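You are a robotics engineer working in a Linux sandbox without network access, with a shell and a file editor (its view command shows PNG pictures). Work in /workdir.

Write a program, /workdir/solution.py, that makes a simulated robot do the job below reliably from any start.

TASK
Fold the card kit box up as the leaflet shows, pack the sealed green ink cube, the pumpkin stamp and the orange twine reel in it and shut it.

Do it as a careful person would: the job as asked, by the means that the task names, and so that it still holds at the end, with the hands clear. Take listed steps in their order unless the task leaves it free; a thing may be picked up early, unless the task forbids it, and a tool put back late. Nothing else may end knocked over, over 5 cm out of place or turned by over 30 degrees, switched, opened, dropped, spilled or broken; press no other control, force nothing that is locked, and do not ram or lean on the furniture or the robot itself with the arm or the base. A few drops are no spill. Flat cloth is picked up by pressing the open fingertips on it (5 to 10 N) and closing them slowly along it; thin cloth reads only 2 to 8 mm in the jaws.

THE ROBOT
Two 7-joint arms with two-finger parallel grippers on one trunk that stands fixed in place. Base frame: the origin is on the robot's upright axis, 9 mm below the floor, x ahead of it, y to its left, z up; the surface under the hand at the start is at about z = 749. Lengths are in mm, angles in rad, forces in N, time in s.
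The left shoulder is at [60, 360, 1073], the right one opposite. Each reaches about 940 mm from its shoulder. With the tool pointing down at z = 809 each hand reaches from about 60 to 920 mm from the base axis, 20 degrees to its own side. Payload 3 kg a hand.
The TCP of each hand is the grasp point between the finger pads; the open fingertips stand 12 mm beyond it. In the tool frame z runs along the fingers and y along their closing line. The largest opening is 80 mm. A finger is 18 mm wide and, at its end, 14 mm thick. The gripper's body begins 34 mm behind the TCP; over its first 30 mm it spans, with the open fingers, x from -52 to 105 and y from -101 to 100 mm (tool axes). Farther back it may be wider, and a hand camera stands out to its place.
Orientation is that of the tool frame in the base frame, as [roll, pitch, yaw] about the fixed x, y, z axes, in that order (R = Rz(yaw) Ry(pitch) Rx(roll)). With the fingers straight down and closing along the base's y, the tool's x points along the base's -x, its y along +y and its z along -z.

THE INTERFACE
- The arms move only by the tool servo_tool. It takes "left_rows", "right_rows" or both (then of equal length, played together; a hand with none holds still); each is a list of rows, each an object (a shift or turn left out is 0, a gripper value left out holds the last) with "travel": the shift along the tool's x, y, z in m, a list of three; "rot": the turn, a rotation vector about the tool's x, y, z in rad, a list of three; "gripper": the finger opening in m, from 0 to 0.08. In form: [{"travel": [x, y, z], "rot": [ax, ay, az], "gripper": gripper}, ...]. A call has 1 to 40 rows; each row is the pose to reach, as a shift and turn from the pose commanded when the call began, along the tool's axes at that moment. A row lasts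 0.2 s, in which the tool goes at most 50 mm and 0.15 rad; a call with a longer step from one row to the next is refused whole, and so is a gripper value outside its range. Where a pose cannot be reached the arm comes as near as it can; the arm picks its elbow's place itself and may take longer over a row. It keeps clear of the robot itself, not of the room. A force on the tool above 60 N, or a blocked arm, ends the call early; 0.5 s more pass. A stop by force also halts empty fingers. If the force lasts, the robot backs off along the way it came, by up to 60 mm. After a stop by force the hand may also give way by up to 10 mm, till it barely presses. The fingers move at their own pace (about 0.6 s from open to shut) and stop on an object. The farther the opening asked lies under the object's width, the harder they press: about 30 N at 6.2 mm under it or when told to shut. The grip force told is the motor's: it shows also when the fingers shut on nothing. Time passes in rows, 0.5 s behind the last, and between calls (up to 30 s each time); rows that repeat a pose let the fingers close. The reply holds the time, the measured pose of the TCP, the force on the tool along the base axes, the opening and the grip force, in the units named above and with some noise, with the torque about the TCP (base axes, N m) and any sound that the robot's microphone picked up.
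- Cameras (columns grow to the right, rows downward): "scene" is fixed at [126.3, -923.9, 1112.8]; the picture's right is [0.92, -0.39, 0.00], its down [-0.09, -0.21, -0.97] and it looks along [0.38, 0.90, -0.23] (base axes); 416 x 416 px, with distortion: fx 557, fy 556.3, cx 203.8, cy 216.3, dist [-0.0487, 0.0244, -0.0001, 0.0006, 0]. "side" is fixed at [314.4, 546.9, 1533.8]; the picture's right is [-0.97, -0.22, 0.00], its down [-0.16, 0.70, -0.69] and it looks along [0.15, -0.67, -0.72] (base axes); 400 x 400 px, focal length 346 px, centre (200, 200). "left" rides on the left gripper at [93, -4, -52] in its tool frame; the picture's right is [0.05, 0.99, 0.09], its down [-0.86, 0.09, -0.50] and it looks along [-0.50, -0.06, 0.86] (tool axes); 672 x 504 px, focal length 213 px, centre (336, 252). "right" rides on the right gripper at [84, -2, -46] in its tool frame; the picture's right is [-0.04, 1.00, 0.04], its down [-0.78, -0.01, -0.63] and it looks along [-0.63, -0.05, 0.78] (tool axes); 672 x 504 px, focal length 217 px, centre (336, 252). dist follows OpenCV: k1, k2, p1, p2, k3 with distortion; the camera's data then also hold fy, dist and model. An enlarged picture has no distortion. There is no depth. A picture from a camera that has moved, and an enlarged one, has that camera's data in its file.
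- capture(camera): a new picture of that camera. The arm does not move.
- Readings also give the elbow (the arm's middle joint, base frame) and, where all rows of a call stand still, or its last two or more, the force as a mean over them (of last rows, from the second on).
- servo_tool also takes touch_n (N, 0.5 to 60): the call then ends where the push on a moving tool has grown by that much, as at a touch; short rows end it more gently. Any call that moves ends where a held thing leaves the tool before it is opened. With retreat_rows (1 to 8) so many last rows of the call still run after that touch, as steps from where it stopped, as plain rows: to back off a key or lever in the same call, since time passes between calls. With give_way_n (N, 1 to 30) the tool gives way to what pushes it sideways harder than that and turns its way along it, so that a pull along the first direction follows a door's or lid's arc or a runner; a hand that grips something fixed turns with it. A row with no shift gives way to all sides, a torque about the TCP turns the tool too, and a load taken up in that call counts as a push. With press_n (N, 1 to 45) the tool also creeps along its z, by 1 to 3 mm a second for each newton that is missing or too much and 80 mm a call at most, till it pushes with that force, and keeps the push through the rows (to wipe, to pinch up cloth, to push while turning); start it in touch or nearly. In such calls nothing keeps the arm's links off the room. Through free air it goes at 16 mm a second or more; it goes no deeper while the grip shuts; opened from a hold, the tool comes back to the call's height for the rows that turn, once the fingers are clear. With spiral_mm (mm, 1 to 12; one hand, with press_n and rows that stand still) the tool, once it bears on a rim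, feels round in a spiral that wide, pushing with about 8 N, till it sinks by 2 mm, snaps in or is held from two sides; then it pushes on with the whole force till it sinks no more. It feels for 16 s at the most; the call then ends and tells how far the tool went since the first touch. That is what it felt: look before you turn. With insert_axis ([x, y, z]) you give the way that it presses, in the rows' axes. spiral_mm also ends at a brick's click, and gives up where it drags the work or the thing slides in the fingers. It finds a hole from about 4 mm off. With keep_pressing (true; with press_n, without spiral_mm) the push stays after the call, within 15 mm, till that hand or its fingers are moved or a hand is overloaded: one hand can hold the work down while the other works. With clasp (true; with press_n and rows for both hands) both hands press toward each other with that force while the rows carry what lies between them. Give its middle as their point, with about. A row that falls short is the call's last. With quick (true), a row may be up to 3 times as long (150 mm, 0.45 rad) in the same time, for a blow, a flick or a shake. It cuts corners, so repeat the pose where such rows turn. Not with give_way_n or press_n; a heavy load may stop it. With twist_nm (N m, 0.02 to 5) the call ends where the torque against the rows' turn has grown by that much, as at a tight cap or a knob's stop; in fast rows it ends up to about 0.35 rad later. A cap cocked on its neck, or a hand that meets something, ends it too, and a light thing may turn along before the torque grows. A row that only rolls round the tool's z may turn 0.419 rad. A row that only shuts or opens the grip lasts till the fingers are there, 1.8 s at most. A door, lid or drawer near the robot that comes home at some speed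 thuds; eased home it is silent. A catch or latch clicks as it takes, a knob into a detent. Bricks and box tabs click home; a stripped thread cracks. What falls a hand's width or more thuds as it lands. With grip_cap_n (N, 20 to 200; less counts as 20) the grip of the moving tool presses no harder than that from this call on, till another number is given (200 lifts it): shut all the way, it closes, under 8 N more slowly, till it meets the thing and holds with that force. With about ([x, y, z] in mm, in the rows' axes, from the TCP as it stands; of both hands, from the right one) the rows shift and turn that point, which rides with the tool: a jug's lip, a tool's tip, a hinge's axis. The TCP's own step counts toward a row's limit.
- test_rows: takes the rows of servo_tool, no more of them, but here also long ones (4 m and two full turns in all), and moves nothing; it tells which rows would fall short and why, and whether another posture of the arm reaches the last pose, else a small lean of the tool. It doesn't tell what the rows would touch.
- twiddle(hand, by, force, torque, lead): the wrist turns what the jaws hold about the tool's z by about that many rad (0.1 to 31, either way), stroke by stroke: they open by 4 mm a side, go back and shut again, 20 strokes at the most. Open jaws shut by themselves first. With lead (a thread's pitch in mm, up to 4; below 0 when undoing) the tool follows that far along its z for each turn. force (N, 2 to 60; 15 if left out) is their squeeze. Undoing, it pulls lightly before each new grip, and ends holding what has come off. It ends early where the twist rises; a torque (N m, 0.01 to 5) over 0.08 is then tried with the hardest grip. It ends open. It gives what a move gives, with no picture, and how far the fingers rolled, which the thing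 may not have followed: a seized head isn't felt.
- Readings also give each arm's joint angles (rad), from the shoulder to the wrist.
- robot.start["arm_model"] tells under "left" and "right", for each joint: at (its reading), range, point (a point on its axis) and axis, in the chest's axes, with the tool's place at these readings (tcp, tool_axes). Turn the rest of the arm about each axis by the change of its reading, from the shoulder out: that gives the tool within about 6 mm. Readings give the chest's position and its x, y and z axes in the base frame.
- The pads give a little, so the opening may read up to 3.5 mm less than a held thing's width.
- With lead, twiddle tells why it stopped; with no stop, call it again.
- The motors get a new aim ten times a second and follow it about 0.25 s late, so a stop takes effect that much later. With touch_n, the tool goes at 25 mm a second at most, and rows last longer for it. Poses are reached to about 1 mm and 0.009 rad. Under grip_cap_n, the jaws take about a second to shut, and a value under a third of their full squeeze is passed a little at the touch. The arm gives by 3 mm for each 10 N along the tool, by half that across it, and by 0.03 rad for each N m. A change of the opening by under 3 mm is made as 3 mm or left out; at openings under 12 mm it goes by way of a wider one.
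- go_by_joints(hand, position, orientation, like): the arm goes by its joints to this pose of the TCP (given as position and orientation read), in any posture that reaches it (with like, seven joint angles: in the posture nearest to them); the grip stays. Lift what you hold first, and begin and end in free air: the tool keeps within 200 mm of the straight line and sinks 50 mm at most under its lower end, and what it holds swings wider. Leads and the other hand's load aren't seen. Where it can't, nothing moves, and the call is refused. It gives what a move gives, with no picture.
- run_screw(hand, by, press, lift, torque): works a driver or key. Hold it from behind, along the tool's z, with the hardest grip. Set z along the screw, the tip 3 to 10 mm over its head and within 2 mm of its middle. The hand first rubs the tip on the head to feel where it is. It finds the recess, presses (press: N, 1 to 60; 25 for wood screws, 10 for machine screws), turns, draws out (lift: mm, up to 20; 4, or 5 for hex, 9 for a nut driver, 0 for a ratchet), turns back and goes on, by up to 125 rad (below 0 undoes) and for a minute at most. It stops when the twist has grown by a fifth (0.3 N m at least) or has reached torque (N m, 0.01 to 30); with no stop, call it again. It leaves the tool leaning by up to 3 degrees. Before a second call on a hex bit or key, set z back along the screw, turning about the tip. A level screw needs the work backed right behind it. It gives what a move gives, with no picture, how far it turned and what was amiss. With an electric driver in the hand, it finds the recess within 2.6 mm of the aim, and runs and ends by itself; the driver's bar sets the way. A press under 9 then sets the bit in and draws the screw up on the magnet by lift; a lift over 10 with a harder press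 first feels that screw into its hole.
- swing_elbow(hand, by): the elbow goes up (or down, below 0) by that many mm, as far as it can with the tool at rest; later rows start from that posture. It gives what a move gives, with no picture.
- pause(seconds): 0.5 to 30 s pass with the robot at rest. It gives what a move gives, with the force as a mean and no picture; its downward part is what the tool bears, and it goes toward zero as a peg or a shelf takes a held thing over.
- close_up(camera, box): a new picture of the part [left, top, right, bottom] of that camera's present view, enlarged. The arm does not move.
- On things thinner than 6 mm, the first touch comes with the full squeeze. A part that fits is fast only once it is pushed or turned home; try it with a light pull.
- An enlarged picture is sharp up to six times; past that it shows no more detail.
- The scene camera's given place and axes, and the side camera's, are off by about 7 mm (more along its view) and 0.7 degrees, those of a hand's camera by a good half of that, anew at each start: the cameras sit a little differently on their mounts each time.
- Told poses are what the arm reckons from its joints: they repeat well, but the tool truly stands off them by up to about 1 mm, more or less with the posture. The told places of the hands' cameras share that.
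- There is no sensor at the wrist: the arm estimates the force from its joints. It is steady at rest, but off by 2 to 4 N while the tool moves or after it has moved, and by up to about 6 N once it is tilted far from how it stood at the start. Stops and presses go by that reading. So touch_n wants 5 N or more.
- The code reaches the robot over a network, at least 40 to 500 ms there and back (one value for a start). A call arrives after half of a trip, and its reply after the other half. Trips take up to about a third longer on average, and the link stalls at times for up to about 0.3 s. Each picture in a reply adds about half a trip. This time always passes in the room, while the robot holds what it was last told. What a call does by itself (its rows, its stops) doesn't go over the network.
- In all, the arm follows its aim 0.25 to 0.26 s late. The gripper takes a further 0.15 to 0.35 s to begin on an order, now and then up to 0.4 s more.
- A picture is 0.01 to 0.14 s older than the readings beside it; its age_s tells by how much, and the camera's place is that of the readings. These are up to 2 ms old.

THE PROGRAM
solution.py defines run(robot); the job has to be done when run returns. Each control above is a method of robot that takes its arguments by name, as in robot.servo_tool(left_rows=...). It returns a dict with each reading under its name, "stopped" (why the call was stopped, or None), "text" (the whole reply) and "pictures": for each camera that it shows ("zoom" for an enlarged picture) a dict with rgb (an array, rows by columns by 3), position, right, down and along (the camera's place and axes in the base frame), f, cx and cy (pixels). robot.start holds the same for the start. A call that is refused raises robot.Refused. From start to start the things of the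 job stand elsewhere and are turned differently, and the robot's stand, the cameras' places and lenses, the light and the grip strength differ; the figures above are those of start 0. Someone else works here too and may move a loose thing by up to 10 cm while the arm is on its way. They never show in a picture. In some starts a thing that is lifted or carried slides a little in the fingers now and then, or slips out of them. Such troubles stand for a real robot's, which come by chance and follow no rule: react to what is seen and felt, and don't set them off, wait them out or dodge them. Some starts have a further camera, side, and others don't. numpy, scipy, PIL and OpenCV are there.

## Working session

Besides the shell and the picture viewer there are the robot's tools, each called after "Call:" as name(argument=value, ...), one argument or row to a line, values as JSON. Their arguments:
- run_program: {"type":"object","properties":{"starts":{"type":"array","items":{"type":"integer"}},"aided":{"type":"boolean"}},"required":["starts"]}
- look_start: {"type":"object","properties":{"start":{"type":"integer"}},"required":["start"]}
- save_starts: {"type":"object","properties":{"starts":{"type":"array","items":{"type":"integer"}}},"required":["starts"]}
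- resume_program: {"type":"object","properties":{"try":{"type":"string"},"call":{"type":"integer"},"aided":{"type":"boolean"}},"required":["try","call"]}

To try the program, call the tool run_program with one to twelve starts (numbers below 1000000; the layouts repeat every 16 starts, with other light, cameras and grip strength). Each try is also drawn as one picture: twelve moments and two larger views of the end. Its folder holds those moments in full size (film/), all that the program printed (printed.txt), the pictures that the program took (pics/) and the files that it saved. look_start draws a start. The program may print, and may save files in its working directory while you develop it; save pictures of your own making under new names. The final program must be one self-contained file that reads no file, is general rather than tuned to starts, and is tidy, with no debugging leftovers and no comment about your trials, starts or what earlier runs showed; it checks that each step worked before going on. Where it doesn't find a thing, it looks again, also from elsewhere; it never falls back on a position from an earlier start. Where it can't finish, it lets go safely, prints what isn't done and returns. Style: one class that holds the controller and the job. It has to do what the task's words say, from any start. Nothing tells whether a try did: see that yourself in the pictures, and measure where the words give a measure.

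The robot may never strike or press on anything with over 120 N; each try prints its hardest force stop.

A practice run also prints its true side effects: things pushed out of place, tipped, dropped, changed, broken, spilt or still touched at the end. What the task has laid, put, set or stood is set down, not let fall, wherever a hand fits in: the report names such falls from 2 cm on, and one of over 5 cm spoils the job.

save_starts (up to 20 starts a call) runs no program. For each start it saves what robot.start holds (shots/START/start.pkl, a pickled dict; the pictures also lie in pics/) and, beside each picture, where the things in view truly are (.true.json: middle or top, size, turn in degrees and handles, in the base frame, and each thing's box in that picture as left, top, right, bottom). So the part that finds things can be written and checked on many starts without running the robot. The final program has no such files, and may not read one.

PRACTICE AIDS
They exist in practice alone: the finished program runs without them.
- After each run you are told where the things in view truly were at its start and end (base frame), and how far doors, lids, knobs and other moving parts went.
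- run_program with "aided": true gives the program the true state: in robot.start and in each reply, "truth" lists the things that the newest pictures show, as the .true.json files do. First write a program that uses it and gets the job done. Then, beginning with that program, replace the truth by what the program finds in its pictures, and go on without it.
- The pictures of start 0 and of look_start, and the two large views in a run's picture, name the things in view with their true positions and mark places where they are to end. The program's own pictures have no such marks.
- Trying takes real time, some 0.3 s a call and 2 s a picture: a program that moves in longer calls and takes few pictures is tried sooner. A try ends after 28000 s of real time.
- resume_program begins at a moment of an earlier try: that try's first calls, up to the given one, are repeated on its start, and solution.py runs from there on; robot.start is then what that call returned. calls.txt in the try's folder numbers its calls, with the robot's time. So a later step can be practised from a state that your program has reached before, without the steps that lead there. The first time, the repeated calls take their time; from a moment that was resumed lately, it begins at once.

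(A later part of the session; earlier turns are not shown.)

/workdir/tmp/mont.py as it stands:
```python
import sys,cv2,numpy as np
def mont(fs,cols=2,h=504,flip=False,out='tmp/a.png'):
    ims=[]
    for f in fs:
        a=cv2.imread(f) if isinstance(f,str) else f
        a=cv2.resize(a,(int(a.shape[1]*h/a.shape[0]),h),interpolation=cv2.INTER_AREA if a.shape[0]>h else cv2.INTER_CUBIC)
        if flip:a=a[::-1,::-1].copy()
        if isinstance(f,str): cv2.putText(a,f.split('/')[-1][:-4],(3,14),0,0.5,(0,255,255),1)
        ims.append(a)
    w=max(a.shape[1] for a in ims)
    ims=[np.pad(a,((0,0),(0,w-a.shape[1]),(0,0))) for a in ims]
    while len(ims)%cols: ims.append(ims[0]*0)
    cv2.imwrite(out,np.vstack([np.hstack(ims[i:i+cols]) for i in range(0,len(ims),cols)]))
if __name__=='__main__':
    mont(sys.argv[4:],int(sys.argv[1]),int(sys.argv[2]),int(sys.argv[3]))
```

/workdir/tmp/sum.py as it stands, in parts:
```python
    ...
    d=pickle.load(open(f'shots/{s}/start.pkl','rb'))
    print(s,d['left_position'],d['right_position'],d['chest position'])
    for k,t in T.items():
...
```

View /workdir/tmp/b.png

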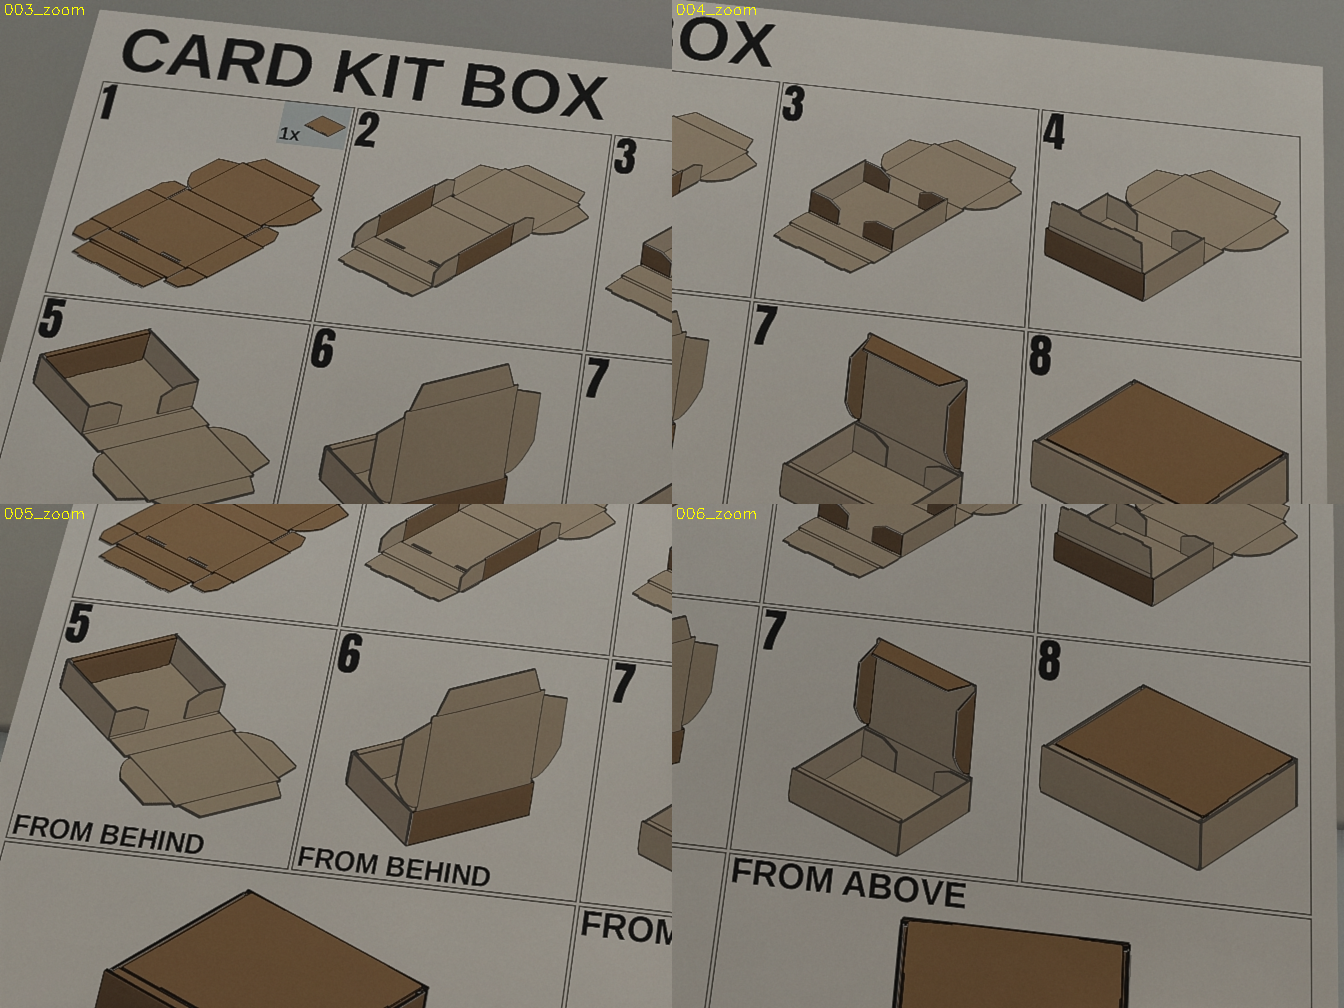

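View /workdir/tmp/a.png

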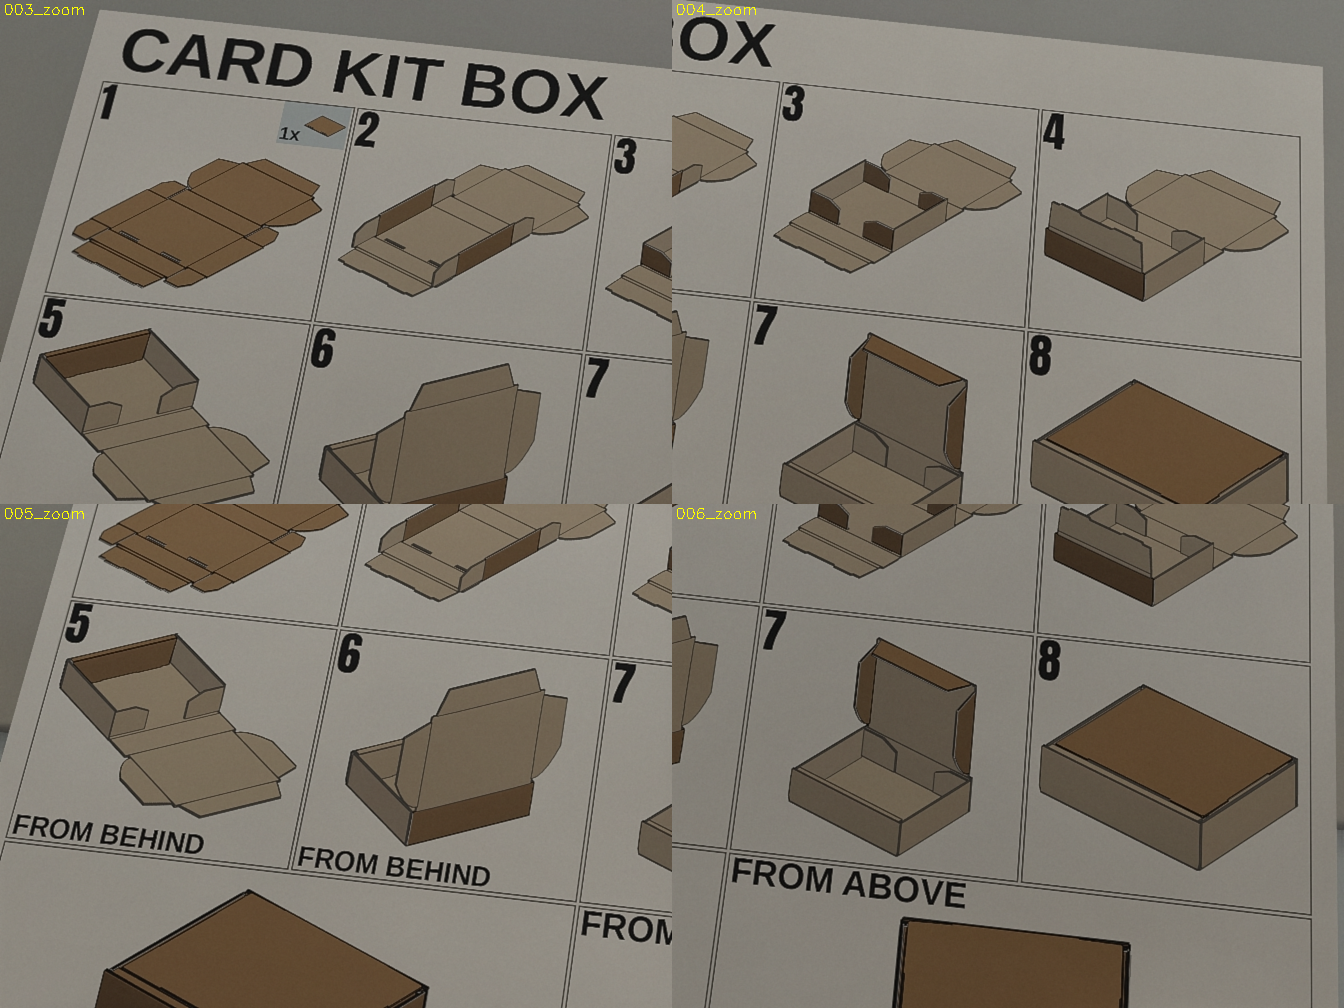

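```bash
cd /workdir; cat > tmp/rect.py <<'E'
import cv2,json,numpy as np
# box frame: u along yaw(88deg) , v = toward lid
yaw=np.radians(87.8); c=np.array([541,-25,752.])
U=np.array([np.cos(yaw),np.sin(yaw),0]);V=np.array([-np.sin(yaw),np.cos(yaw),0])
S=3
us,vs=np.meshgrid(np.arange(-130,130,1/S),np.arange(280,-170,-1/S))
X=c+us[...,None]*U+vs[...,None]*V
acc=np.zeros(us.shape+(3,));best=np.zeros(us.shape)+9
for i in range(10,16):
    p=json.load(open(f'runs/003_start0/pics/0{i}_zoom.json'));im=cv2.imread(f'runs/003_start0/pics/0{i}_zoom.png')
    d=X-p['position'];z=d@p['along']
    x=p['cx']+p['f']*(d@p['right'])/z;y=p['cy']+p['f']*(d@p['down'])/z
    w=np.maximum(abs(x-336)/336,abs(y-252)/252)
    r=cv2.remap(im,x.astype('f')-.5,y.astype('f')-.5,cv2.INTER_LINEAR)
    m=(w<best)&(w<1);acc[m]=r[m];best[m]=w[m]
acc=np.clip(acc*1.5,0,255).astype('uint8')
for v in range(-160,280,20):
    cv2.putText(acc,str(v),(0,int((280-v)*S)),0,.4,(0,255,255));cv2.line(acc,(0,(280-v)*S),(40,(280-v)*S),(0,255,255))
for u in range(-120,130,20):
    cv2.putText(acc,str(u),((u+130)*S,12),0,.4,(0,255,255));cv2.line(acc,((u+130)*S,0),((u+130)*S,30),(0,255,255))
cv2.imwrite('tmp/a.png',acc)
E
python3 tmp/rect.py; cp tmp/a.png tmp/b.png;  python3 tmp/mont.py 2 504 0 runs/003_start0/pics/01[67]_zoom.png
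```

```text
(no output)
```

View /workdir/tmp/b.png

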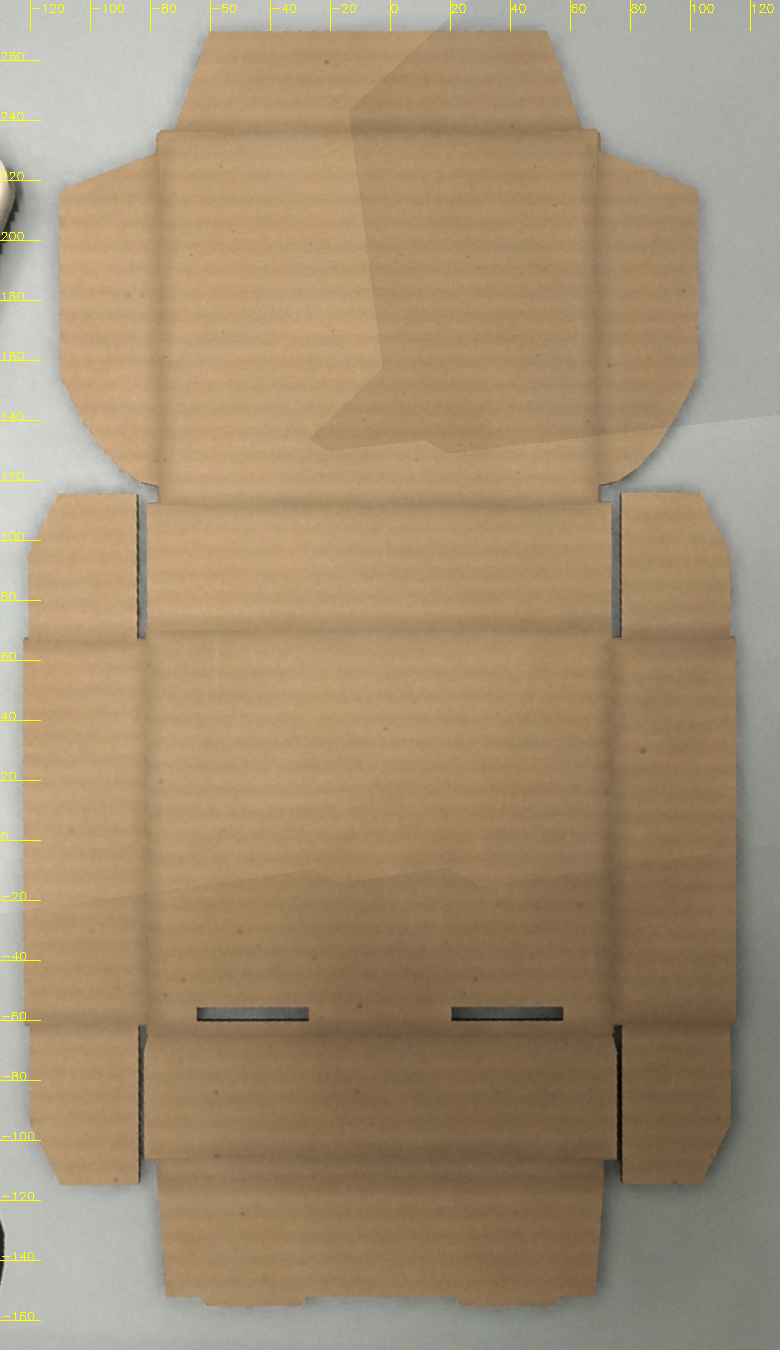

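View /workdir/tmp/a.png

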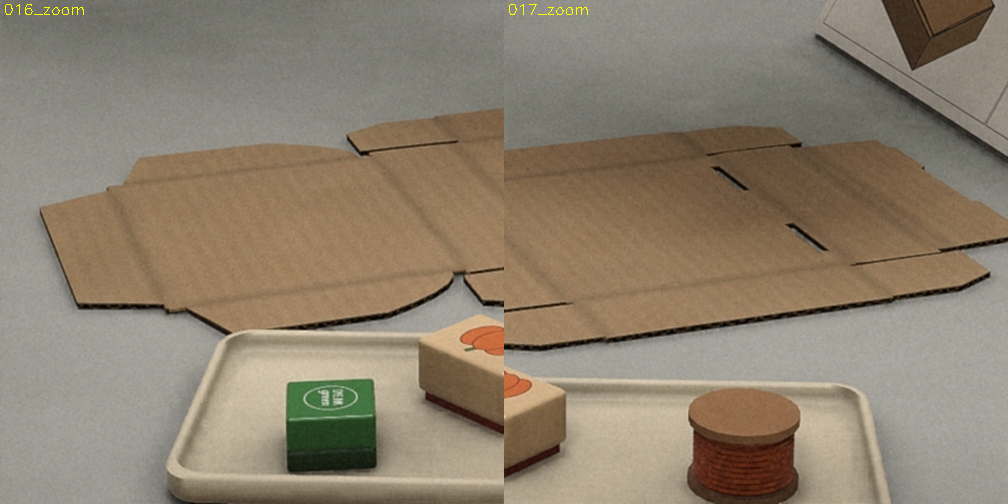

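```bash
cd /workdir; mkdir -p dev
cat > dev/lib.py <<'E'
import numpy as np, json, cv2
from scipy.spatial.transform import Rotation as Rot
A=lambda *a: np.array(a,float)
def rx(d): return Rot.from_euler('x',d,degrees=True).as_matrix()
def ry(d): return Rot.from_euler('y',d,degrees=True).as_matrix()
def rz(d): return Rot.from_euler('z',d,degrees=True).as_matrix()
DOWN=np.diag([1.,-1,-1])   # camera toward +x
np.set_printoptions(precision=1,suppress=True,linewidth=200)
SH={'right side':'Rs','left side':'Ls','right front ear':'Rfe','left front ear':'Lfe','right back ear':'Rbe','left back ear':'Lbe','front wall':'fw','wall top':'wt','inner wall':'iw','back wall':'bw','lid':'lid','right lid wing':'Rw','left lid wing':'Lw','lid flap':'fl'}
class Dev:
    def __init__(s,robot):
        s.r=robot; s.st=robot.start; s.cmd={}; s.T={}; s.grip={}; s.n=0
        s.take(robot.start)
        for h in('left','right'): s.sync(h); s.grip[h]=s.st[h+'_finger_gap']
        s.O=np.zeros(3); s.B=np.eye(3)
    def take(s,r):
        if 'left_position' in r: s.st=r
        s.fresh=set()
        for t in r.get('truth') or []: s.T[t['name']]=t; s.fresh.add(t['name'])
        return r
    def pose(s,h): return np.array(s.st[h+'_position']),Rot.from_euler('xyz',s.st[h+'_orientation']).as_matrix()
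    def sync(s,h): s.cmd[h]=s.pose(h)
    def frame(s,z=None):
        t=s.T['card kit box']; s.O=A(t['centre'][0],t['centre'][1],t['foot_top_z'][0] if z is None else z); s.B=rz(t['yaw'])
    def loc(s,h,meas=False):
        p,R=s.pose(h) if meas else s.cmd[h]; return s.B.T@(p-s.O),s.B.T@R
    def go(s,left=None,right=None,v=200,w=0.7,hold=0,tag=None,**kw):
        """waypoints (p,R[,grip]) in box frame"""
        W={h:(x if isinstance(x,list) else [x]) for h,x in(('left',left),('right',right)) if x is not None}
        m=max(len(x) for x in W.values()); cur={h:s.cmd[h] for h in W}; path={h:[] for h in W}
        for i in range(m):
            tg={};n=1
            for h,x in W.items():
                q=x[min(i,len(x)-1)]
                p=cur[h][0] if q[0] is None else s.O+s.B@np.array(q[0],float); R=cur[h][1] if q[1] is None else s.B@q[1]
                rv=Rot.from_matrix(cur[h][1].T@R).as_rotvec(); tg[h]=(p,R,rv,q[2] if len(q)>2 else None)
                n=max(n,int(np.ceil(max(np.linalg.norm(p-cur[h][0])/(v*.2),np.linalg.norm(rv)/(w*.2)))))
            for h,(p,R,rv,g) in tg.items():
                for k in range(1,n+1): path[h].append((cur[h][0]+(p-cur[h][0])*k/n,cur[h][1]@Rot.from_rotvec(rv*k/n).as_matrix(),g))
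                cur[h]=(p,R)
        for h in W: path[h]+=[path[h][-1]]*hold
        N=len(path[h])
        for a in range(0,N,40):
            rows={}
            for h in W:
                p0,R0=s.cmd[h]; rows[h+'_rows']=[]
                for p,R,g in path[h][a:a+40]:
                    d=dict(travel=list(R0.T@(p-p0)/1000),rot=list(Rot.from_matrix(R0.T@R).as_rotvec()))
                    if g is not None: d['gripper']=g/1000
                    rows[h+'_rows'].append(d)
                s.cmd[h]=(p,R)
            r=s.take(s.r.servo_tool(**rows,**kw)); s.n+=1
            ex=[l for l in r['text'].split('\n') if not l.startswith(('t:','left_','right_','chest','left joints','right joints','truth'))]
            if ex: print('  !',ex)
            if r['stopped']:
                for h in W: s.sync(h)
                break
        if tag is not None: s.log(tag,list(W))
        return r
    def log(s,tag,hs=('left','right')):
        o=f'{s.n} {tag}:'
        for h in hs:
            o+=f" {h[0]}{s.loc(h,1)[0]} e{s.loc(h,1)[0]-s.loc(h)[0]} F{s.B.T@np.array(s.st[h+'_wrist_force'])} g{s.st[h+'_finger_gap']}"
            e=np.degrees(Rot.from_matrix(s.cmd[h][1].T@s.pose(h)[1]).magnitude())
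            if e>1: o+=f' rot{e:.0f}'
        print(' '.join(o.replace('[ ','[').split()),s.ang())
    def ang(s,full=False):
        o=[]; last=getattr(s,'last',{})
        for k,n in SH.items():
            t=s.T.get('card kit box '+k)
            if t and (full or t['now']!=last.get(n,0)): o.append(f"{n}={t['now']:.0f}"+('' if t['name'] in s.fresh else '?')); last[n]=t['now']
        t=s.T.get('card kit box')
        if t:
            b=(tuple(t['centre']),t['yaw'],t['tilt'])
            if b!=last.get('b'): o.append(f"box{t['centre']},{t['yaw']},{t['tilt']}".replace('.0','')); last['b']=b
        s.last=last
        return '| '+' '.join(o)
    def cap(s,cam):
        s.n+=1; return s.take(s.r.capture(camera=cam))['pictures'][cam]
    def zoom(s,cam,P,X,half):
        d=np.array(X)-P['position']; z=d@P['along']; c=A(P['cx']+P['f']*(d@P['right'])/z,P['cy']+P['f']*(d@P['down'])/z); r=half*P['f']/z
        s.n+=1; return s.take(s.r.close_up(camera=cam,box=[int(max(0,x)) for x in(c[0]-r,c[1]-r,c[0]+r,c[1]+r)]))['pictures']['zoom']
E
cat > dev/e1.py <<'E'
def run(robot):
    d=Dev(robot); S=robot.start['pictures']['scene']
    p=A(450,-300,930); a=p-S['position']; az=np.degrees(np.arctan2(a[1],a[0]))
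    for yaw,g in((az+90,30),(az+180,30),(az+180,0)):
        d.go(right=(p,rz(yaw)@DOWN,g),hold=4,tag='x')
        if g: d.zoom('scene',S,p+A(0,0,90),150)
        d.zoom('scene',S,p+A(0,0,20),45)
    d.go(right=(p,rz(az)@DOWN,80),hold=4,tag='x');d.zoom('scene',S,p+A(0,0,90),150)
E
cat dev/lib.py dev/e1.py > solution.py
```

```text
(no output)
```

Call:
run_program(
  starts=[0],
  aided=true,
)

```text
start 0: the program ran to its end; ended at 15 s after 10 calls; force stops 0; side effects: none; picture: runs/004_start0/film.png
truly, at the start (base frame, mm): card kit box middle [541.0, -25.0, 750.0], turned 88.0 degrees; sealed green ink cube middle [331.0, -232.0, 762.0], turned -106.0 degrees; card kit box inside top [539.0, -25.0, 752.0], turned 88.0 degrees; pumpkin stamp middle [395.0, -218.0, 765.0], turned 114.0 degrees; orange twine reel middle [465.0, -275.0, 766.0], turned -67.0 degrees; card kit box right lid wing middle [372.0, 68.0, 750.0], turned to 0.0 degrees (shut 90.0, open 0.0); card kit box right back ear middle [458.0, 75.0, 750.0], turned to 0.0 degrees (shut 90.0, open 0.0); card kit box lid middle [372.0, -19.0, 750.0], turned to -0.0 degrees (shut 90.0, open 0.0); card kit box back wall middle [454.0, -22.0, 750.0], turned to -0.0 degrees (shut 90.0, open 0.0); card kit box lid flap middle [294.0, -16.0, 750.0], turned to 0.0 degrees (shut 90.0, open 0.0); card kit box right side middle [544.0, 72.0, 750.0], turned to 0.0 degrees (shut 90.0, open 0.0); card kit box left lid wing middle [366.0, -106.0, 750.0], turned to 0.0 degrees (shut 90.0, open 0.0); card kit box left back ear middle [450.0, -119.0, 750.0], turned to 0.0 degrees (shut 90.0, open 0.0); kit goods tray middle [404.0, -236.0, 754.0], turned 66.0 degrees; card kit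 box left side middle [537.0, -123.0, 750.0], turned to 0.0 degrees (shut 90.0, open 0.0); card kit box right front ear middle [633.0, 68.0, 750.0], turned to -0.0 degrees (shut 90.0, open 0.0)
truly, at the end (base frame, mm): card kit box middle [541.0, -25.0, 750.0], turned 88.0 degrees; sealed green ink cube middle [331.0, -232.0, 762.0], turned -106.0 degrees; card kit box inside top [539.0, -25.0, 752.0], turned 88.0 degrees; pumpkin stamp middle [395.0, -218.0, 765.0], turned 114.0 degrees; orange twine reel middle [465.0, -275.0, 766.0], turned -67.0 degrees; kit goods tray middle [404.0, -236.0, 754.0], turned 66.0 degrees; card kit box left back ear middle [450.0, -119.0, 750.0], turned to 0.0 degrees (shut 90.0, open 0.0); card kit box left side middle [537.0, -123.0, 750.0], turned to 0.0 degrees (shut 90.0, open 0.0); card kit box left lid wing middle [366.0, -106.0, 750.0], turned to 0.0 degrees (shut 90.0, open 0.0); card kit box left front ear middle [626.0, -126.0, 750.0], turned to -0.0 degrees (shut 90.0, open 0.0); card kit box back wall middle [454.0, -22.0, 750.0], turned to -0.0 degrees (shut 90.0, open 0.0); card kit box lid middle [372.0, -19.0, 750.0], turned to -0.0 degrees (shut 90.0, open 0.0); card kit box right lid wing middle [372.0, 68.0, 750.0], turned to 0.0 degrees (shut 90.0, open 0.0); card kit box right back ear middle [458.0, 75.0, 750.0], turned to 0.0 degrees (shut 90.0, open 0.0); card kit box lid flap middle [294.0, -16.0, 750.0], turned to 0.0 degrees (shut 90.0, open 0.0); card kit box right side middle [544.0, 72.0, 750.0], turned to 0.0 degrees (shut 90.0, open 0.0)
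truly, parts that move: card kit box right lid wing turns from 90 (shut) to 0 (open) degrees: 0 at the start, 0 to 0 on the way, 0 at the end; card kit box right back ear turns from 90 (shut) to 0 (open) degrees: 0 at the start, 0 to 0 on the way, 0 at the end; card kit box lid turns from 90 (shut) to 0 (open) degrees: -0 at the start, -0 to -0 on the way, -0 at the end; card kit box back wall turns from 90 (shut) to 0 (open) degrees: -0 at the start, -0 to -0 on the way, -0 at the end; card kit box lid flap turns from 90 (shut) to 0 (open) degrees: 0 at the start, 0 to 0 on the way, 0 at the end; card kit box right side turns from 90 (shut) to 0 (open) degrees: 0 at the start, 0 to 0 on the way, 0 at the end; card kit box left lid wing turns from 90 (shut) to 0 (open) degrees: 0 at the start, 0 to 0 on the way, 0 at the end; card kit box left back ear turns from 90 (shut) to 0 (open) degrees: 0 at the start, 0 to 0 on the way, 0 at the end
1 x: r[449.9 -300.3 930.2] e[-0.1 -0.3 0.2] F[0. -1.2 0.9] g30.2 | box[541, -25, 750],88,0
4 x: r[450.1 -300. 930.4] e[0.1 0. 0.4] F[-1.2 -0.4 0.4] g30.2 | 
7 x: r[450.1 -300. 930.4] e[0.1 0. 0.4] F[-1.1 -0.5 0.4] g0.0 | 
9 x: r[449.9 -300.1 930.2] e[-0.1 -0.1 0.2] F[-0.9 -0.2 -1.2] g79.2 |
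```

```bash
cd /workdir; python3 tmp/mont.py 3 450 0 runs/004_start0/pics/*zoom.png
```

```text
(no output)
```

View /workdir/tmp/a.png

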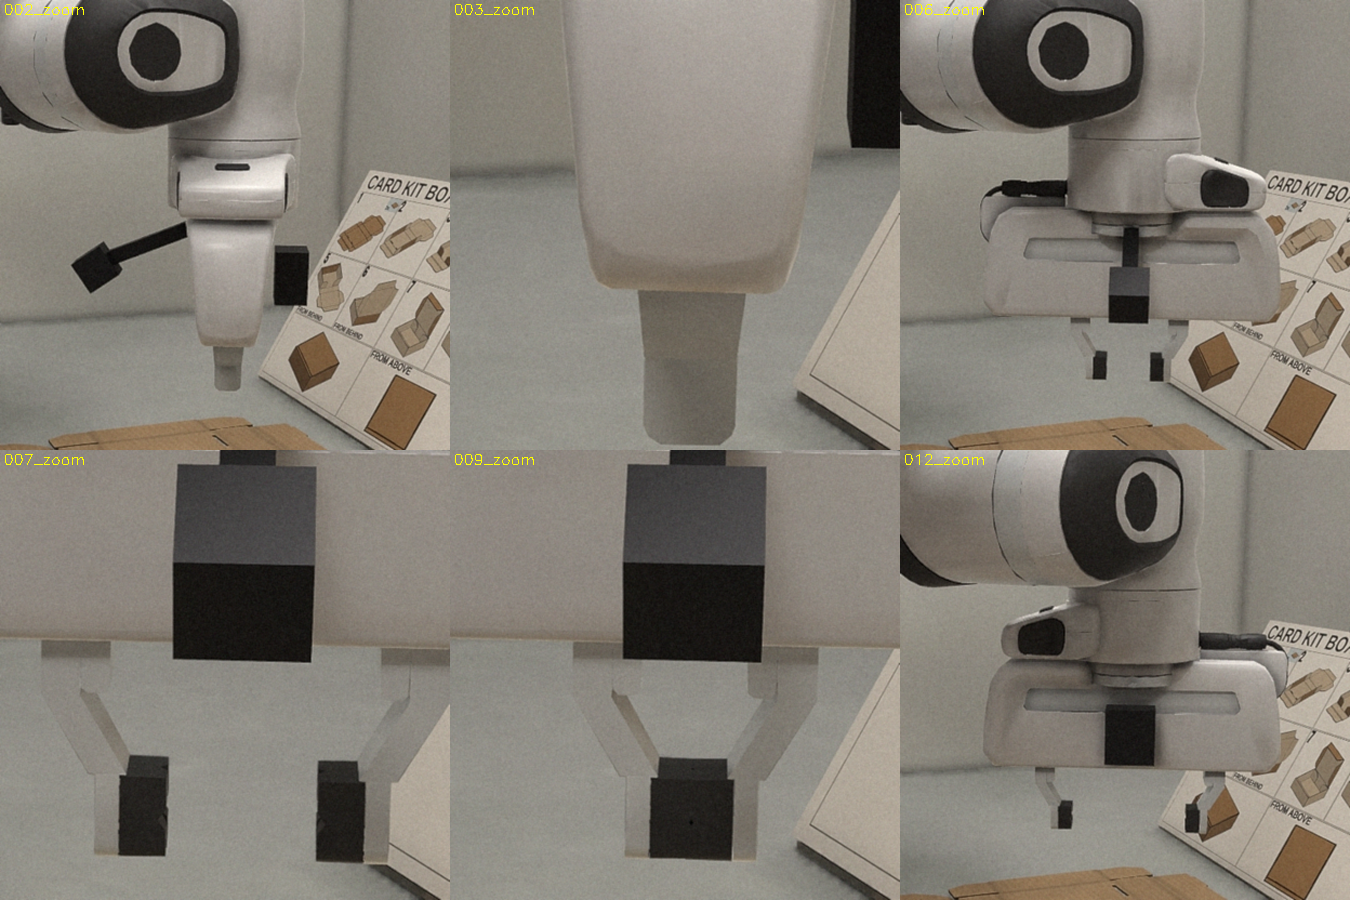

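```bash
cd /workdir
cat >> dev/lib.py <<'E'
def ori(az,lean_az=0,lean=0):
    """tool x toward azimuth az; top of the hand leans toward lean_az"""
    return rz(lean_az)@ry(lean)@rz(-lean_az)@rz(az)@DOWN
def at(p,R,off=(0,0,12),g=None):
    return (np.array(p,float)-R@np.array(off,float),R)+(() if g is None else (g,))
cs=lambda a:np.cos(np.radians(a)); sn=lambda a:np.sin(np.radians(a))
E
cat > dev/e2.py <<'E'
def run(robot):
    d=Dev(robot); d.frame(); S=robot.start['pictures']['scene']
    RH=ori(180,180,15)
    RL=ori(90,0,5)  # tool x=+v, tool y=+u
    off=(0,23,12)
    d.go(right=at((-55,-35,120),RH,g=0),left=at((128,30,120),RL,off,46),tag='above')
    d.go(right=at((-55,-35,12),RH),left=at((128,30,12),RL,off),tag='low')
    d.go(left=at((128,30,-6),RL,off),v=10,touch_n=6,tag='table')
    d.go(right=at((-55,-35,-6),RH),v=10,touch_n=8,tag='hold')
    d.log('both')
    z=(d.loc('left')[0]+RL@A(*off))[2]; print('z',z)
    d.go(left=at((128,30,z+2),RL,off),hold=2,tag='up2')
    d.go(left=at((128,30,z+1),RL,off),hold=2,tag='up1')
    d.go(left=at((128,30,z),RL,off),hold=2,tag='up0')
    d.go(left=at((128,30,z-1),RL,off),hold=2,tag='up-1')
    d.go(left=at((128,30,z+4),RL,off),hold=2,tag='up4')
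    d.log('both')
    d.cap('left');d.cap('right')
E
cat dev/lib.py dev/e2.py > solution.py
```

```text
(no output)
```

Call:
run_program(
  starts=[6],
  aided=true,
)

```text
start 6: the program ran to its end; ended at 15 s after 11 calls; force stops 0; side effects: kit box is still touched; picture: runs/005_start6/film.png
truly, at the start (base frame, mm): card kit box middle [590.0, 144.0, 737.0], turned 73.0 degrees; sealed green ink cube middle [547.0, -152.0, 749.0], turned 78.0 degrees; card kit box inside top [589.0, 144.0, 738.0], turned 73.0 degrees; pumpkin stamp middle [629.0, -154.0, 751.0], turned 32.0 degrees; orange twine reel middle [705.0, -152.0, 752.0], turned 168.0 degrees; card kit box back wall middle [507.0, 170.0, 737.0], turned to -0.0 degrees (shut 90.0, open 0.0); card kit box right back ear middle [536.0, 262.0, 737.0], turned to 0.0 degrees (shut 90.0, open 0.0); card kit box lid middle [429.0, 194.0, 737.0], turned to -0.0 degrees (shut 90.0, open 0.0); card kit box right lid wing middle [452.0, 278.0, 737.0], turned to 0.0 degrees (shut 90.0, open 0.0); card kit box left back ear middle [479.0, 77.0, 737.0], turned to 0.0 degrees (shut 90.0, open 0.0); card kit box right side middle [619.0, 237.0, 737.0], turned to 0.0 degrees (shut 90.0, open 0.0); card kit box left lid wing middle [400.0, 111.0, 737.0], turned to 0.0 degrees (shut 90.0, open 0.0); card kit box left side middle [562.0, 51.0, 737.0], turned to 0.0 degrees (shut 90.0, open 0.0); card kit box lid flap middle [355.0, 217.0, 737.0], turned to 0.0 degrees (shut 90.0, open 0.0); kit goods tray middle [638.0, -133.0, 740.0], turned 85.0 degrees; card kit box front wall middle [674.0, 118.0, 737.0], turned to -0.0 degrees (shut 90.0, open 0.0)
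truly, at the end (base frame, mm): card kit box middle [591.0, 144.0, 737.0], turned 73.0 degrees; sealed green ink cube middle [547.0, -152.0, 749.0], turned 78.0 degrees; card kit box inside top [589.0, 145.0, 738.0], turned 73.0 degrees; pumpkin stamp middle [629.0, -154.0, 751.0], turned 32.0 degrees; orange twine reel middle [705.0, -152.0, 752.0], turned 168.0 degrees; card kit box right side middle [619.0, 237.0, 737.0], turned to -0.0 degrees (shut 90.0, open 0.0); card kit box left side middle [562.0, 51.0, 737.0], turned to 0.0 degrees (shut 90.0, open 0.0); card kit box right back ear middle [537.0, 262.0, 737.0], turned to 0.0 degrees (shut 90.0, open 0.0); card kit box left front ear middle [647.0, 25.0, 737.0], turned to 0.0 degrees (shut 90.0, open 0.0); card kit box front wall middle [674.0, 119.0, 737.0], turned to 0.0 degrees (shut 90.0, open 0.0); card kit box wall top middle [697.0, 112.0, 737.0], turned to -0.0 degrees (shut 90.0, open 0.0); card kit box inner wall middle [720.0, 105.0, 737.0], turned to -0.0 degrees (shut 90.0, open 0.0); card kit box back wall middle [507.0, 170.0, 737.0], turned to -0.0 degrees (shut 90.0, open 0.0); card kit box right front ear middle [704.0, 211.0, 737.0], turned to 0.0 degrees (shut 90.0, open 0.0); card kit box left back ear middle [480.0, 77.0, 737.0], turned to 0.0 degrees (shut 90.0, open 0.0); card kit box right lid wing middle [452.0, 278.0, 737.0], turned to 0.0 degrees (shut 90.0, open 0.0)
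truly, parts that move: card kit box back wall turns from 90 (shut) to 0 (open) degrees: -0 at the start, -0 to -0 on the way, -0 at the end; card kit box right back ear turns from 90 (shut) to 0 (open) degrees: 0 at the start, 0 to 0 on the way, 0 at the end; card kit box lid turns from 90 (shut) to 0 (open) degrees: -0 at the start, -0 to -0 on the way, -0 at the end; card kit box right lid wing turns from 90 (shut) to 0 (open) degrees: 0 at the start, 0 to 0 on the way, 0 at the end; card kit box left back ear turns from 90 (shut) to 0 (open) degrees: 0 at the start, 0 to 0 on the way, 0 at the end; card kit box right side turns from 90 (shut) to 0 (open) degrees: 0 at the start, 0 to 0 on the way, -0 at the end; card kit box left lid wing turns from 90 (shut) to 0 (open) degrees: 0 at the start, 0 to 0 on the way, 0 at the end; card kit box left side turns from 90 (shut) to 0 (open) degrees: 0 at the start, 0 to 0 on the way, 0 at the end
1 above: l[106.5 30. 133.9] e[0.3 0. -0.1] F[-1.6 -1.5 0.5] g46.0 r[-58. -34.9 131.6] e[0.1 0.1 0. ] F[2.6 -0.5 1.7] g0.0 | box[590, 144, 737],73,0
2 low: l[106.4 30.7 26.2] e[0.2 0.7 0.2] F[0.2 -1.2 -0.5] g46.0 r[-58. -34.8 23.1] e[0.1 0.2 -0.5] F[0.7 -0.5 -0.3] g0.0 | 
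  ! ["stopped in row 7 (left hand): the force on the tool changed by as much as was asked; the commanded pose now lies on the row's line, as far along as the tool got"]
3 table: l[106.6 29.8 15.9] e[0. 0. 0.] F[0.7 -1.5 1.4] g46.0 | 
  ! ["stopped in row 6 (right hand): the force on the tool changed by as much as was asked; the commanded pose now lies on the row's line, as far along as the tool got"]
4 hold: r[-57.7 -34.8 17.1] e[0. 0. 0.] F[1.1 0.3 1.5] g0.0 | box[591, 144, 737],73,0
4 both: l[106.7 29.8 16. ] e[0.1 0. 0.1] F[0.6 -1.4 1.3] g46.0 r[-57.7 -34.8 17.1] e[0. 0. 0.] F[1.1 0.3 1.5] g0.0 | 
z 1.941081539702889
5 up2: l[106.3 29.8 18.1] e[0.2 -0.2 0.2] F[0.7 -1.3 0. ] g46.0 | 
6 up1: l[106.6 29.8 16.9] e[0.4 -0.2 0. ] F[1.6 -0.5 0.6] g46.0 | 
7 up0: l[106.1 29.8 16.1] e[-0. -0.2 0.2] F[0.5 0.1 0.6] g46.0 | 
8 up-1: l[106.1 29.8 16. ] e[-0. -0.2 1.1] F[0.2 0.5 2.9] g46.0 | 
9 up4: l[106.4 29.5 19.8] e[0.3 -0.5 -0.1] F[0.2 -0.4 -0.7] g46.0 | 
9 both: l[106.4 29.5 19.8] e[0.3 -0.5 -0.1] F[0.2 -0.4 -0.7] g46.0 r[-57.7 -34.9 17.1] e[0. -0.1 0. ] F[1.1 0.4 1.3] g0.0 |
```

```bash
cd /workdir; cat > dev/e3.py <<'E'
def run(robot):
    d=Dev(robot); d.O=A(590.5,144.3,735.4); d.B=rz(72.8)
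    RH=ori(180,180,15)
    RL=ori(90,0,4.5)  # tool x=+v, tool y=+u
    off=(0,23,12)
    d.go(right=at((-55,-35,2.2),RH),left=at((120,30,1.4),RL,off),v=20,tag='hold')
    for u in(118.5,117.5,116.5): d.go(left=at((u,30,1.4),RL,off),hold=2,tag=f'u{u}')
    for a in(5,10,20,30,45,60):
        r=40
        d.go(left=at((76.5+r*cs(a),30,1.4+r*sn(a)*.95),RL,off),v=15,hold=2,tag=f'a{a}')
    d.cap('left')
    d.go(left=at((100,30,28),RL,off),v=15,hold=2,tag='back')
    d.go(left=at((115,30,20),RL,off),v=15,hold=2,tag='back')
    d.go(left=at((115,30,20),RL,off),v=15,hold=20,tag='wait')
    d.go(left=at((100,30,26),RL,off),v=25,hold=2,tag='in')
    d.go(left=at((78,30,28),RL,off),v=25,hold=2,tag='90')
    d.cap('left')
    d.go(left=at((105,30,28),RL,off),v=25,hold=2,tag='back')
    d.go(left=at((105,30,28),RL,off),v=25,hold=30,tag='wait')
    d.cap('left')
E
cat dev/lib.py dev/e3.py > solution.py
```

```text
(no output)
```

Call:
resume_program(
  try="005_start6",
  call=11,
  aided=true,
)

```text
start 6: the program ran to its end; ended at 54 s after 20 calls; force stops 0; side effects: kit box is still touched; picture: runs/006_start6/film.png
truly, at the start (base frame, mm): card kit box middle [590.0, 144.0, 737.0], turned 73.0 degrees; sealed green ink cube middle [547.0, -152.0, 749.0], turned 78.0 degrees; card kit box inside top [589.0, 144.0, 738.0], turned 73.0 degrees; pumpkin stamp middle [629.0, -154.0, 751.0], turned 32.0 degrees; orange twine reel middle [705.0, -152.0, 752.0], turned 168.0 degrees; card kit box back wall middle [507.0, 170.0, 737.0], turned to -0.0 degrees (shut 90.0, open 0.0); card kit box right back ear middle [536.0, 262.0, 737.0], turned to 0.0 degrees (shut 90.0, open 0.0); card kit box lid middle [429.0, 194.0, 737.0], turned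 to -0.0 degrees (shut 90.0, open 0.0); card kit box right lid wing middle [452.0, 278.0, 737.0], turned to 0.0 degrees (shut 90.0, open 0.0); card kit box left back ear middle [479.0, 77.0, 737.0], turned to 0.0 degrees (shut 90.0, open 0.0); card kit box right side middle [619.0, 237.0, 737.0], turned to 0.0 degrees (shut 90.0, open 0.0); card kit box left lid wing middle [400.0, 111.0, 737.0], turned to 0.0 degrees (shut 90.0, open 0.0); card kit box left side middle [562.0, 51.0, 737.0], turned to 0.0 degrees (shut 90.0, open 0.0); card kit box lid flap middle [355.0, 217.0, 737.0], turned to 0.0 degrees (shut 90.0, open 0.0); kit goods tray middle [638.0, -133.0, 740.0], turned 85.0 degrees; card kit box front wall middle [674.0, 118.0, 737.0], turned to -0.0 degrees (shut 90.0, open 0.0)
truly, at the end (base frame, mm): card kit box middle [589.0, 141.0, 737.0], turned 75.0 degrees; sealed green ink cube middle [547.0, -152.0, 749.0], turned 78.0 degrees; card kit box inside top [587.0, 142.0, 738.0], turned 75.0 degrees; pumpkin stamp middle [629.0, -154.0, 751.0], turned 32.0 degrees; orange twine reel middle [705.0, -152.0, 752.0], turned 168.0 degrees; card kit box right side middle [613.0, 235.0, 741.0], turned to 10.8 degrees (shut 90.0, open 0.0); card kit box left side middle [564.0, 47.0, 737.0], turned to 1.1 degrees (shut 90.0, open 0.0); card kit box left front ear middle [650.0, 25.0, 737.0], turned to 0.0 degrees (shut 90.0, open 0.0); card kit box right back ear middle [529.0, 257.0, 741.0], turned to -0.0 degrees (shut 90.0, open 0.0); card kit box front wall middle [673.0, 119.0, 737.0], turned to 0.8 degrees (shut 90.0, open 0.0); card kit box wall top middle [696.0, 113.0, 737.0], turned to -0.0 degrees (shut 90.0, open 0.0); card kit box back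 wall middle [504.0, 163.0, 737.0], turned to 0.0 degrees (shut 90.0, open 0.0); card kit box inner wall middle [719.0, 107.0, 738.0], turned to -0.0 degrees (shut 90.0, open 0.0); card kit box right front ear middle [699.0, 212.0, 741.0], turned to -0.1 degrees (shut 90.0, open 0.0); card kit box left back ear middle [481.0, 69.0, 737.0], turned to 0.0 degrees (shut 90.0, open 0.0); card kit box right lid wing middle [445.0, 269.0, 737.0], turned to -0.0 degrees (shut 90.0, open 0.0)
truly, parts that move: card kit box back wall turns from 90 (shut) to 0 (open) degrees: -0 at the start, -0 to 1.8 on the way, 0 at the end; card kit box right back ear turns from 90 (shut) to 0 (open) degrees: 0 at the start, 0 to 0 on the way, -0 at the end; card kit box lid turns from 90 (shut) to 0 (open) degrees: -0 at the start, -0 to -0 on the way, -0 at the end; card kit box right lid wing turns from 90 (shut) to 0 (open) degrees: 0 at the start, 0 to 0 on the way, -0 at the end; card kit box left back ear turns from 90 (shut) to 0 (open) degrees: 0 at the start, 0 to 0.1 on the way, 0 at the end; card kit box right side turns from 90 (shut) to 0 (open) degrees: 0 at the start, 0 to 10.8 on the way, 10.8 at the end; card kit box left lid wing turns from 90 (shut) to 0 (open) degrees: 0 at the start, 0 to 0 on the way, 0 at the end; card kit box left side turns from 90 (shut) to 0 (open) degrees: 0 at the start, 0 to 5.9 on the way, 1.1 at the end
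1 hold: l[98.4 30.1 15.4] e[0.4 0.1 0.2] F[1.8 0.2 1.9] g46.0 r[-57.8 -34.8 16.8] e[0.3 0.2 3. ] F[1.6 0.9 5.8] g0.0 | box[591, 144, 737],73,0
2 u118.5: l[96.8 30.3 15.3] e[0.3 0.3 0.1] F[0.6 -0.5 -0.3] g46.0 | 
3 u117.5: l[96.3 30.1 15.4] e[0.8 0.1 0.2] F[0.2 -0.4 -0.4] g46.0 | 
4 u116.5: l[94.9 30.6 15.5] e[0.4 0.6 0.3] F[2.3 -0.7 -0.2] g46.2 | Rs=0
5 a5: l[94.5 30.3 17.9] e[0.1 0.3 -0.6] F[3.7 -1.2 -2.4] g46.2 | Rs=1 Ls=0 bw=0 box[591, 143, 737],73,0
6 a10: l[93.8 30.7 21.4] e[-0.1 0.7 -0.4] F[1.6 -1. -2.4] g46.2 | Rs=2 Ls=1 fw=0 bw=0 box[591, 143, 739],73,1
7 a20: l[93.4 30.6 28. ] e[1.3 0.6 -0.2] F[5.2 -0.4 -3.2] g46.4 | Rs=3 Ls=3 fw=0 bw=1 box[591, 143, 741],73,3
8 a30: l[91.7 31.2 34.3] e[2.5 1.2 0.1] F[8.4 0.7 -1.9] g46.9 | Rs=4 Ls=5 fw=1 bw=2 box[591, 142, 743],73,5
9 a45: l[87.6 31.8 41.5] e[4.8 1.8 -0.5] F[12.4 0.9 -1.4] g47.3 | Rs=9 Ls=6 Lbe=0 fw=1 bw=2 box[591, 140, 745],74,6
10 a60: l[74.2 30. 47.8] e[-0.3 -0. -0.3] F[0.4 -0.8 -0.7] g46.0 | Rs=11 Ls=1 Rfe=-0 Lbe=0 fw=1 bw=0 box[589, 141, 737],75,0
12 back: l[77.8 30.7 42. ] e[-0.2 0.7 0.2] F[0.3 -1.7 -0.1] g46.0 | 
13 back: l[92.7 30.2 34.1] e[-0.3 0.2 0.3] F[-2.1 -1. 0.6] g46.0 | 
14 wait: l[92.7 30.2 34.1] e[-0.3 0.2 0.3] F[-2.1 -1. 0.6] g46.0 | 
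15 in: l[78. 30.7 39.8] e[-0. 0.7 0. ] F[1.5 -1.1 -2.1] g46.0 | 
16 90: l[56. 30.8 41.3] e[-0. 0.8 -0.5] F[2. -0. 1.8] g46.0 | 
18 back: l[82.6 30.6 42. ] e[-0.4 0.6 0.2] F[-1.8 -1. -0.2] g46.0 | 
19 wait: l[82.6 30.6 42. ] e[-0.4 0.6 0.2] F[-1.7 -0.9 -0.1] g46.0 |
```

```bash
cd /workdir
cat > dev/e3.py <<'E'
def run(robot):
    d=Dev(robot); d.O=A(590.5,144.3,735.4); d.B=rz(72.8)
    RH=ori(180,180,20)
    RL=ori(0,0,0)
    off=(-8.7,0,12)
    d.go(right=at((-55,-35,30),RH),left=at((130,30,40),ori(90)),v=100)
    d.go(right=at((0,-20,15),RH,g=40),left=at((125,20,15),RL,off,40),v=100)
    d.go(right=at((0,-20,0),RH),left=at((122,20,0.5),RL,off),v=20,tag='hold')
    for u in(118.5,116.5): d.go(left=at((u,20,.5),RL,off),hold=2,tag=f'u{u}')
    for a in(5,10,20,30,45,60):
        r=39.5
        d.go(left=at((76.5+r*cs(a)+1.5*sn(a),20,.5+r*sn(a)*.92),RL,off),v=15,hold=2,tag=f'a{a}')
    d.cap('left')
    d.go(left=at((115,20,20),RL,off),v=15,hold=2,tag='back')
    d.go(left=at((115,20,20),RL,off),v=15,hold=20,tag='wait')
    d.go(left=at((100,20,26),RL,off),v=25,hold=2,tag='in')
    d.go(left=at((78,20,30),RL,off),v=25,hold=2,tag='90')
    d.cap('left')
    d.go(left=at((105,20,28),RL,off),v=25,hold=2,tag='back')
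    d.go(left=at((105,20,28),RL,off),v=25,hold=30,tag='wait')
    d.go(left=at((63,20,28),RL,off),v=25,hold=2,tag='120')
    d.go(left=at((105,20,28),RL,off),v=25,hold=2,tag='back')
    d.go(left=at((105,20,28),RL,off),v=25,hold=30,tag='wait')
    d.cap('left')
E
cat dev/lib.py dev/e3.py > solution.py
```

```text
(no output)
```

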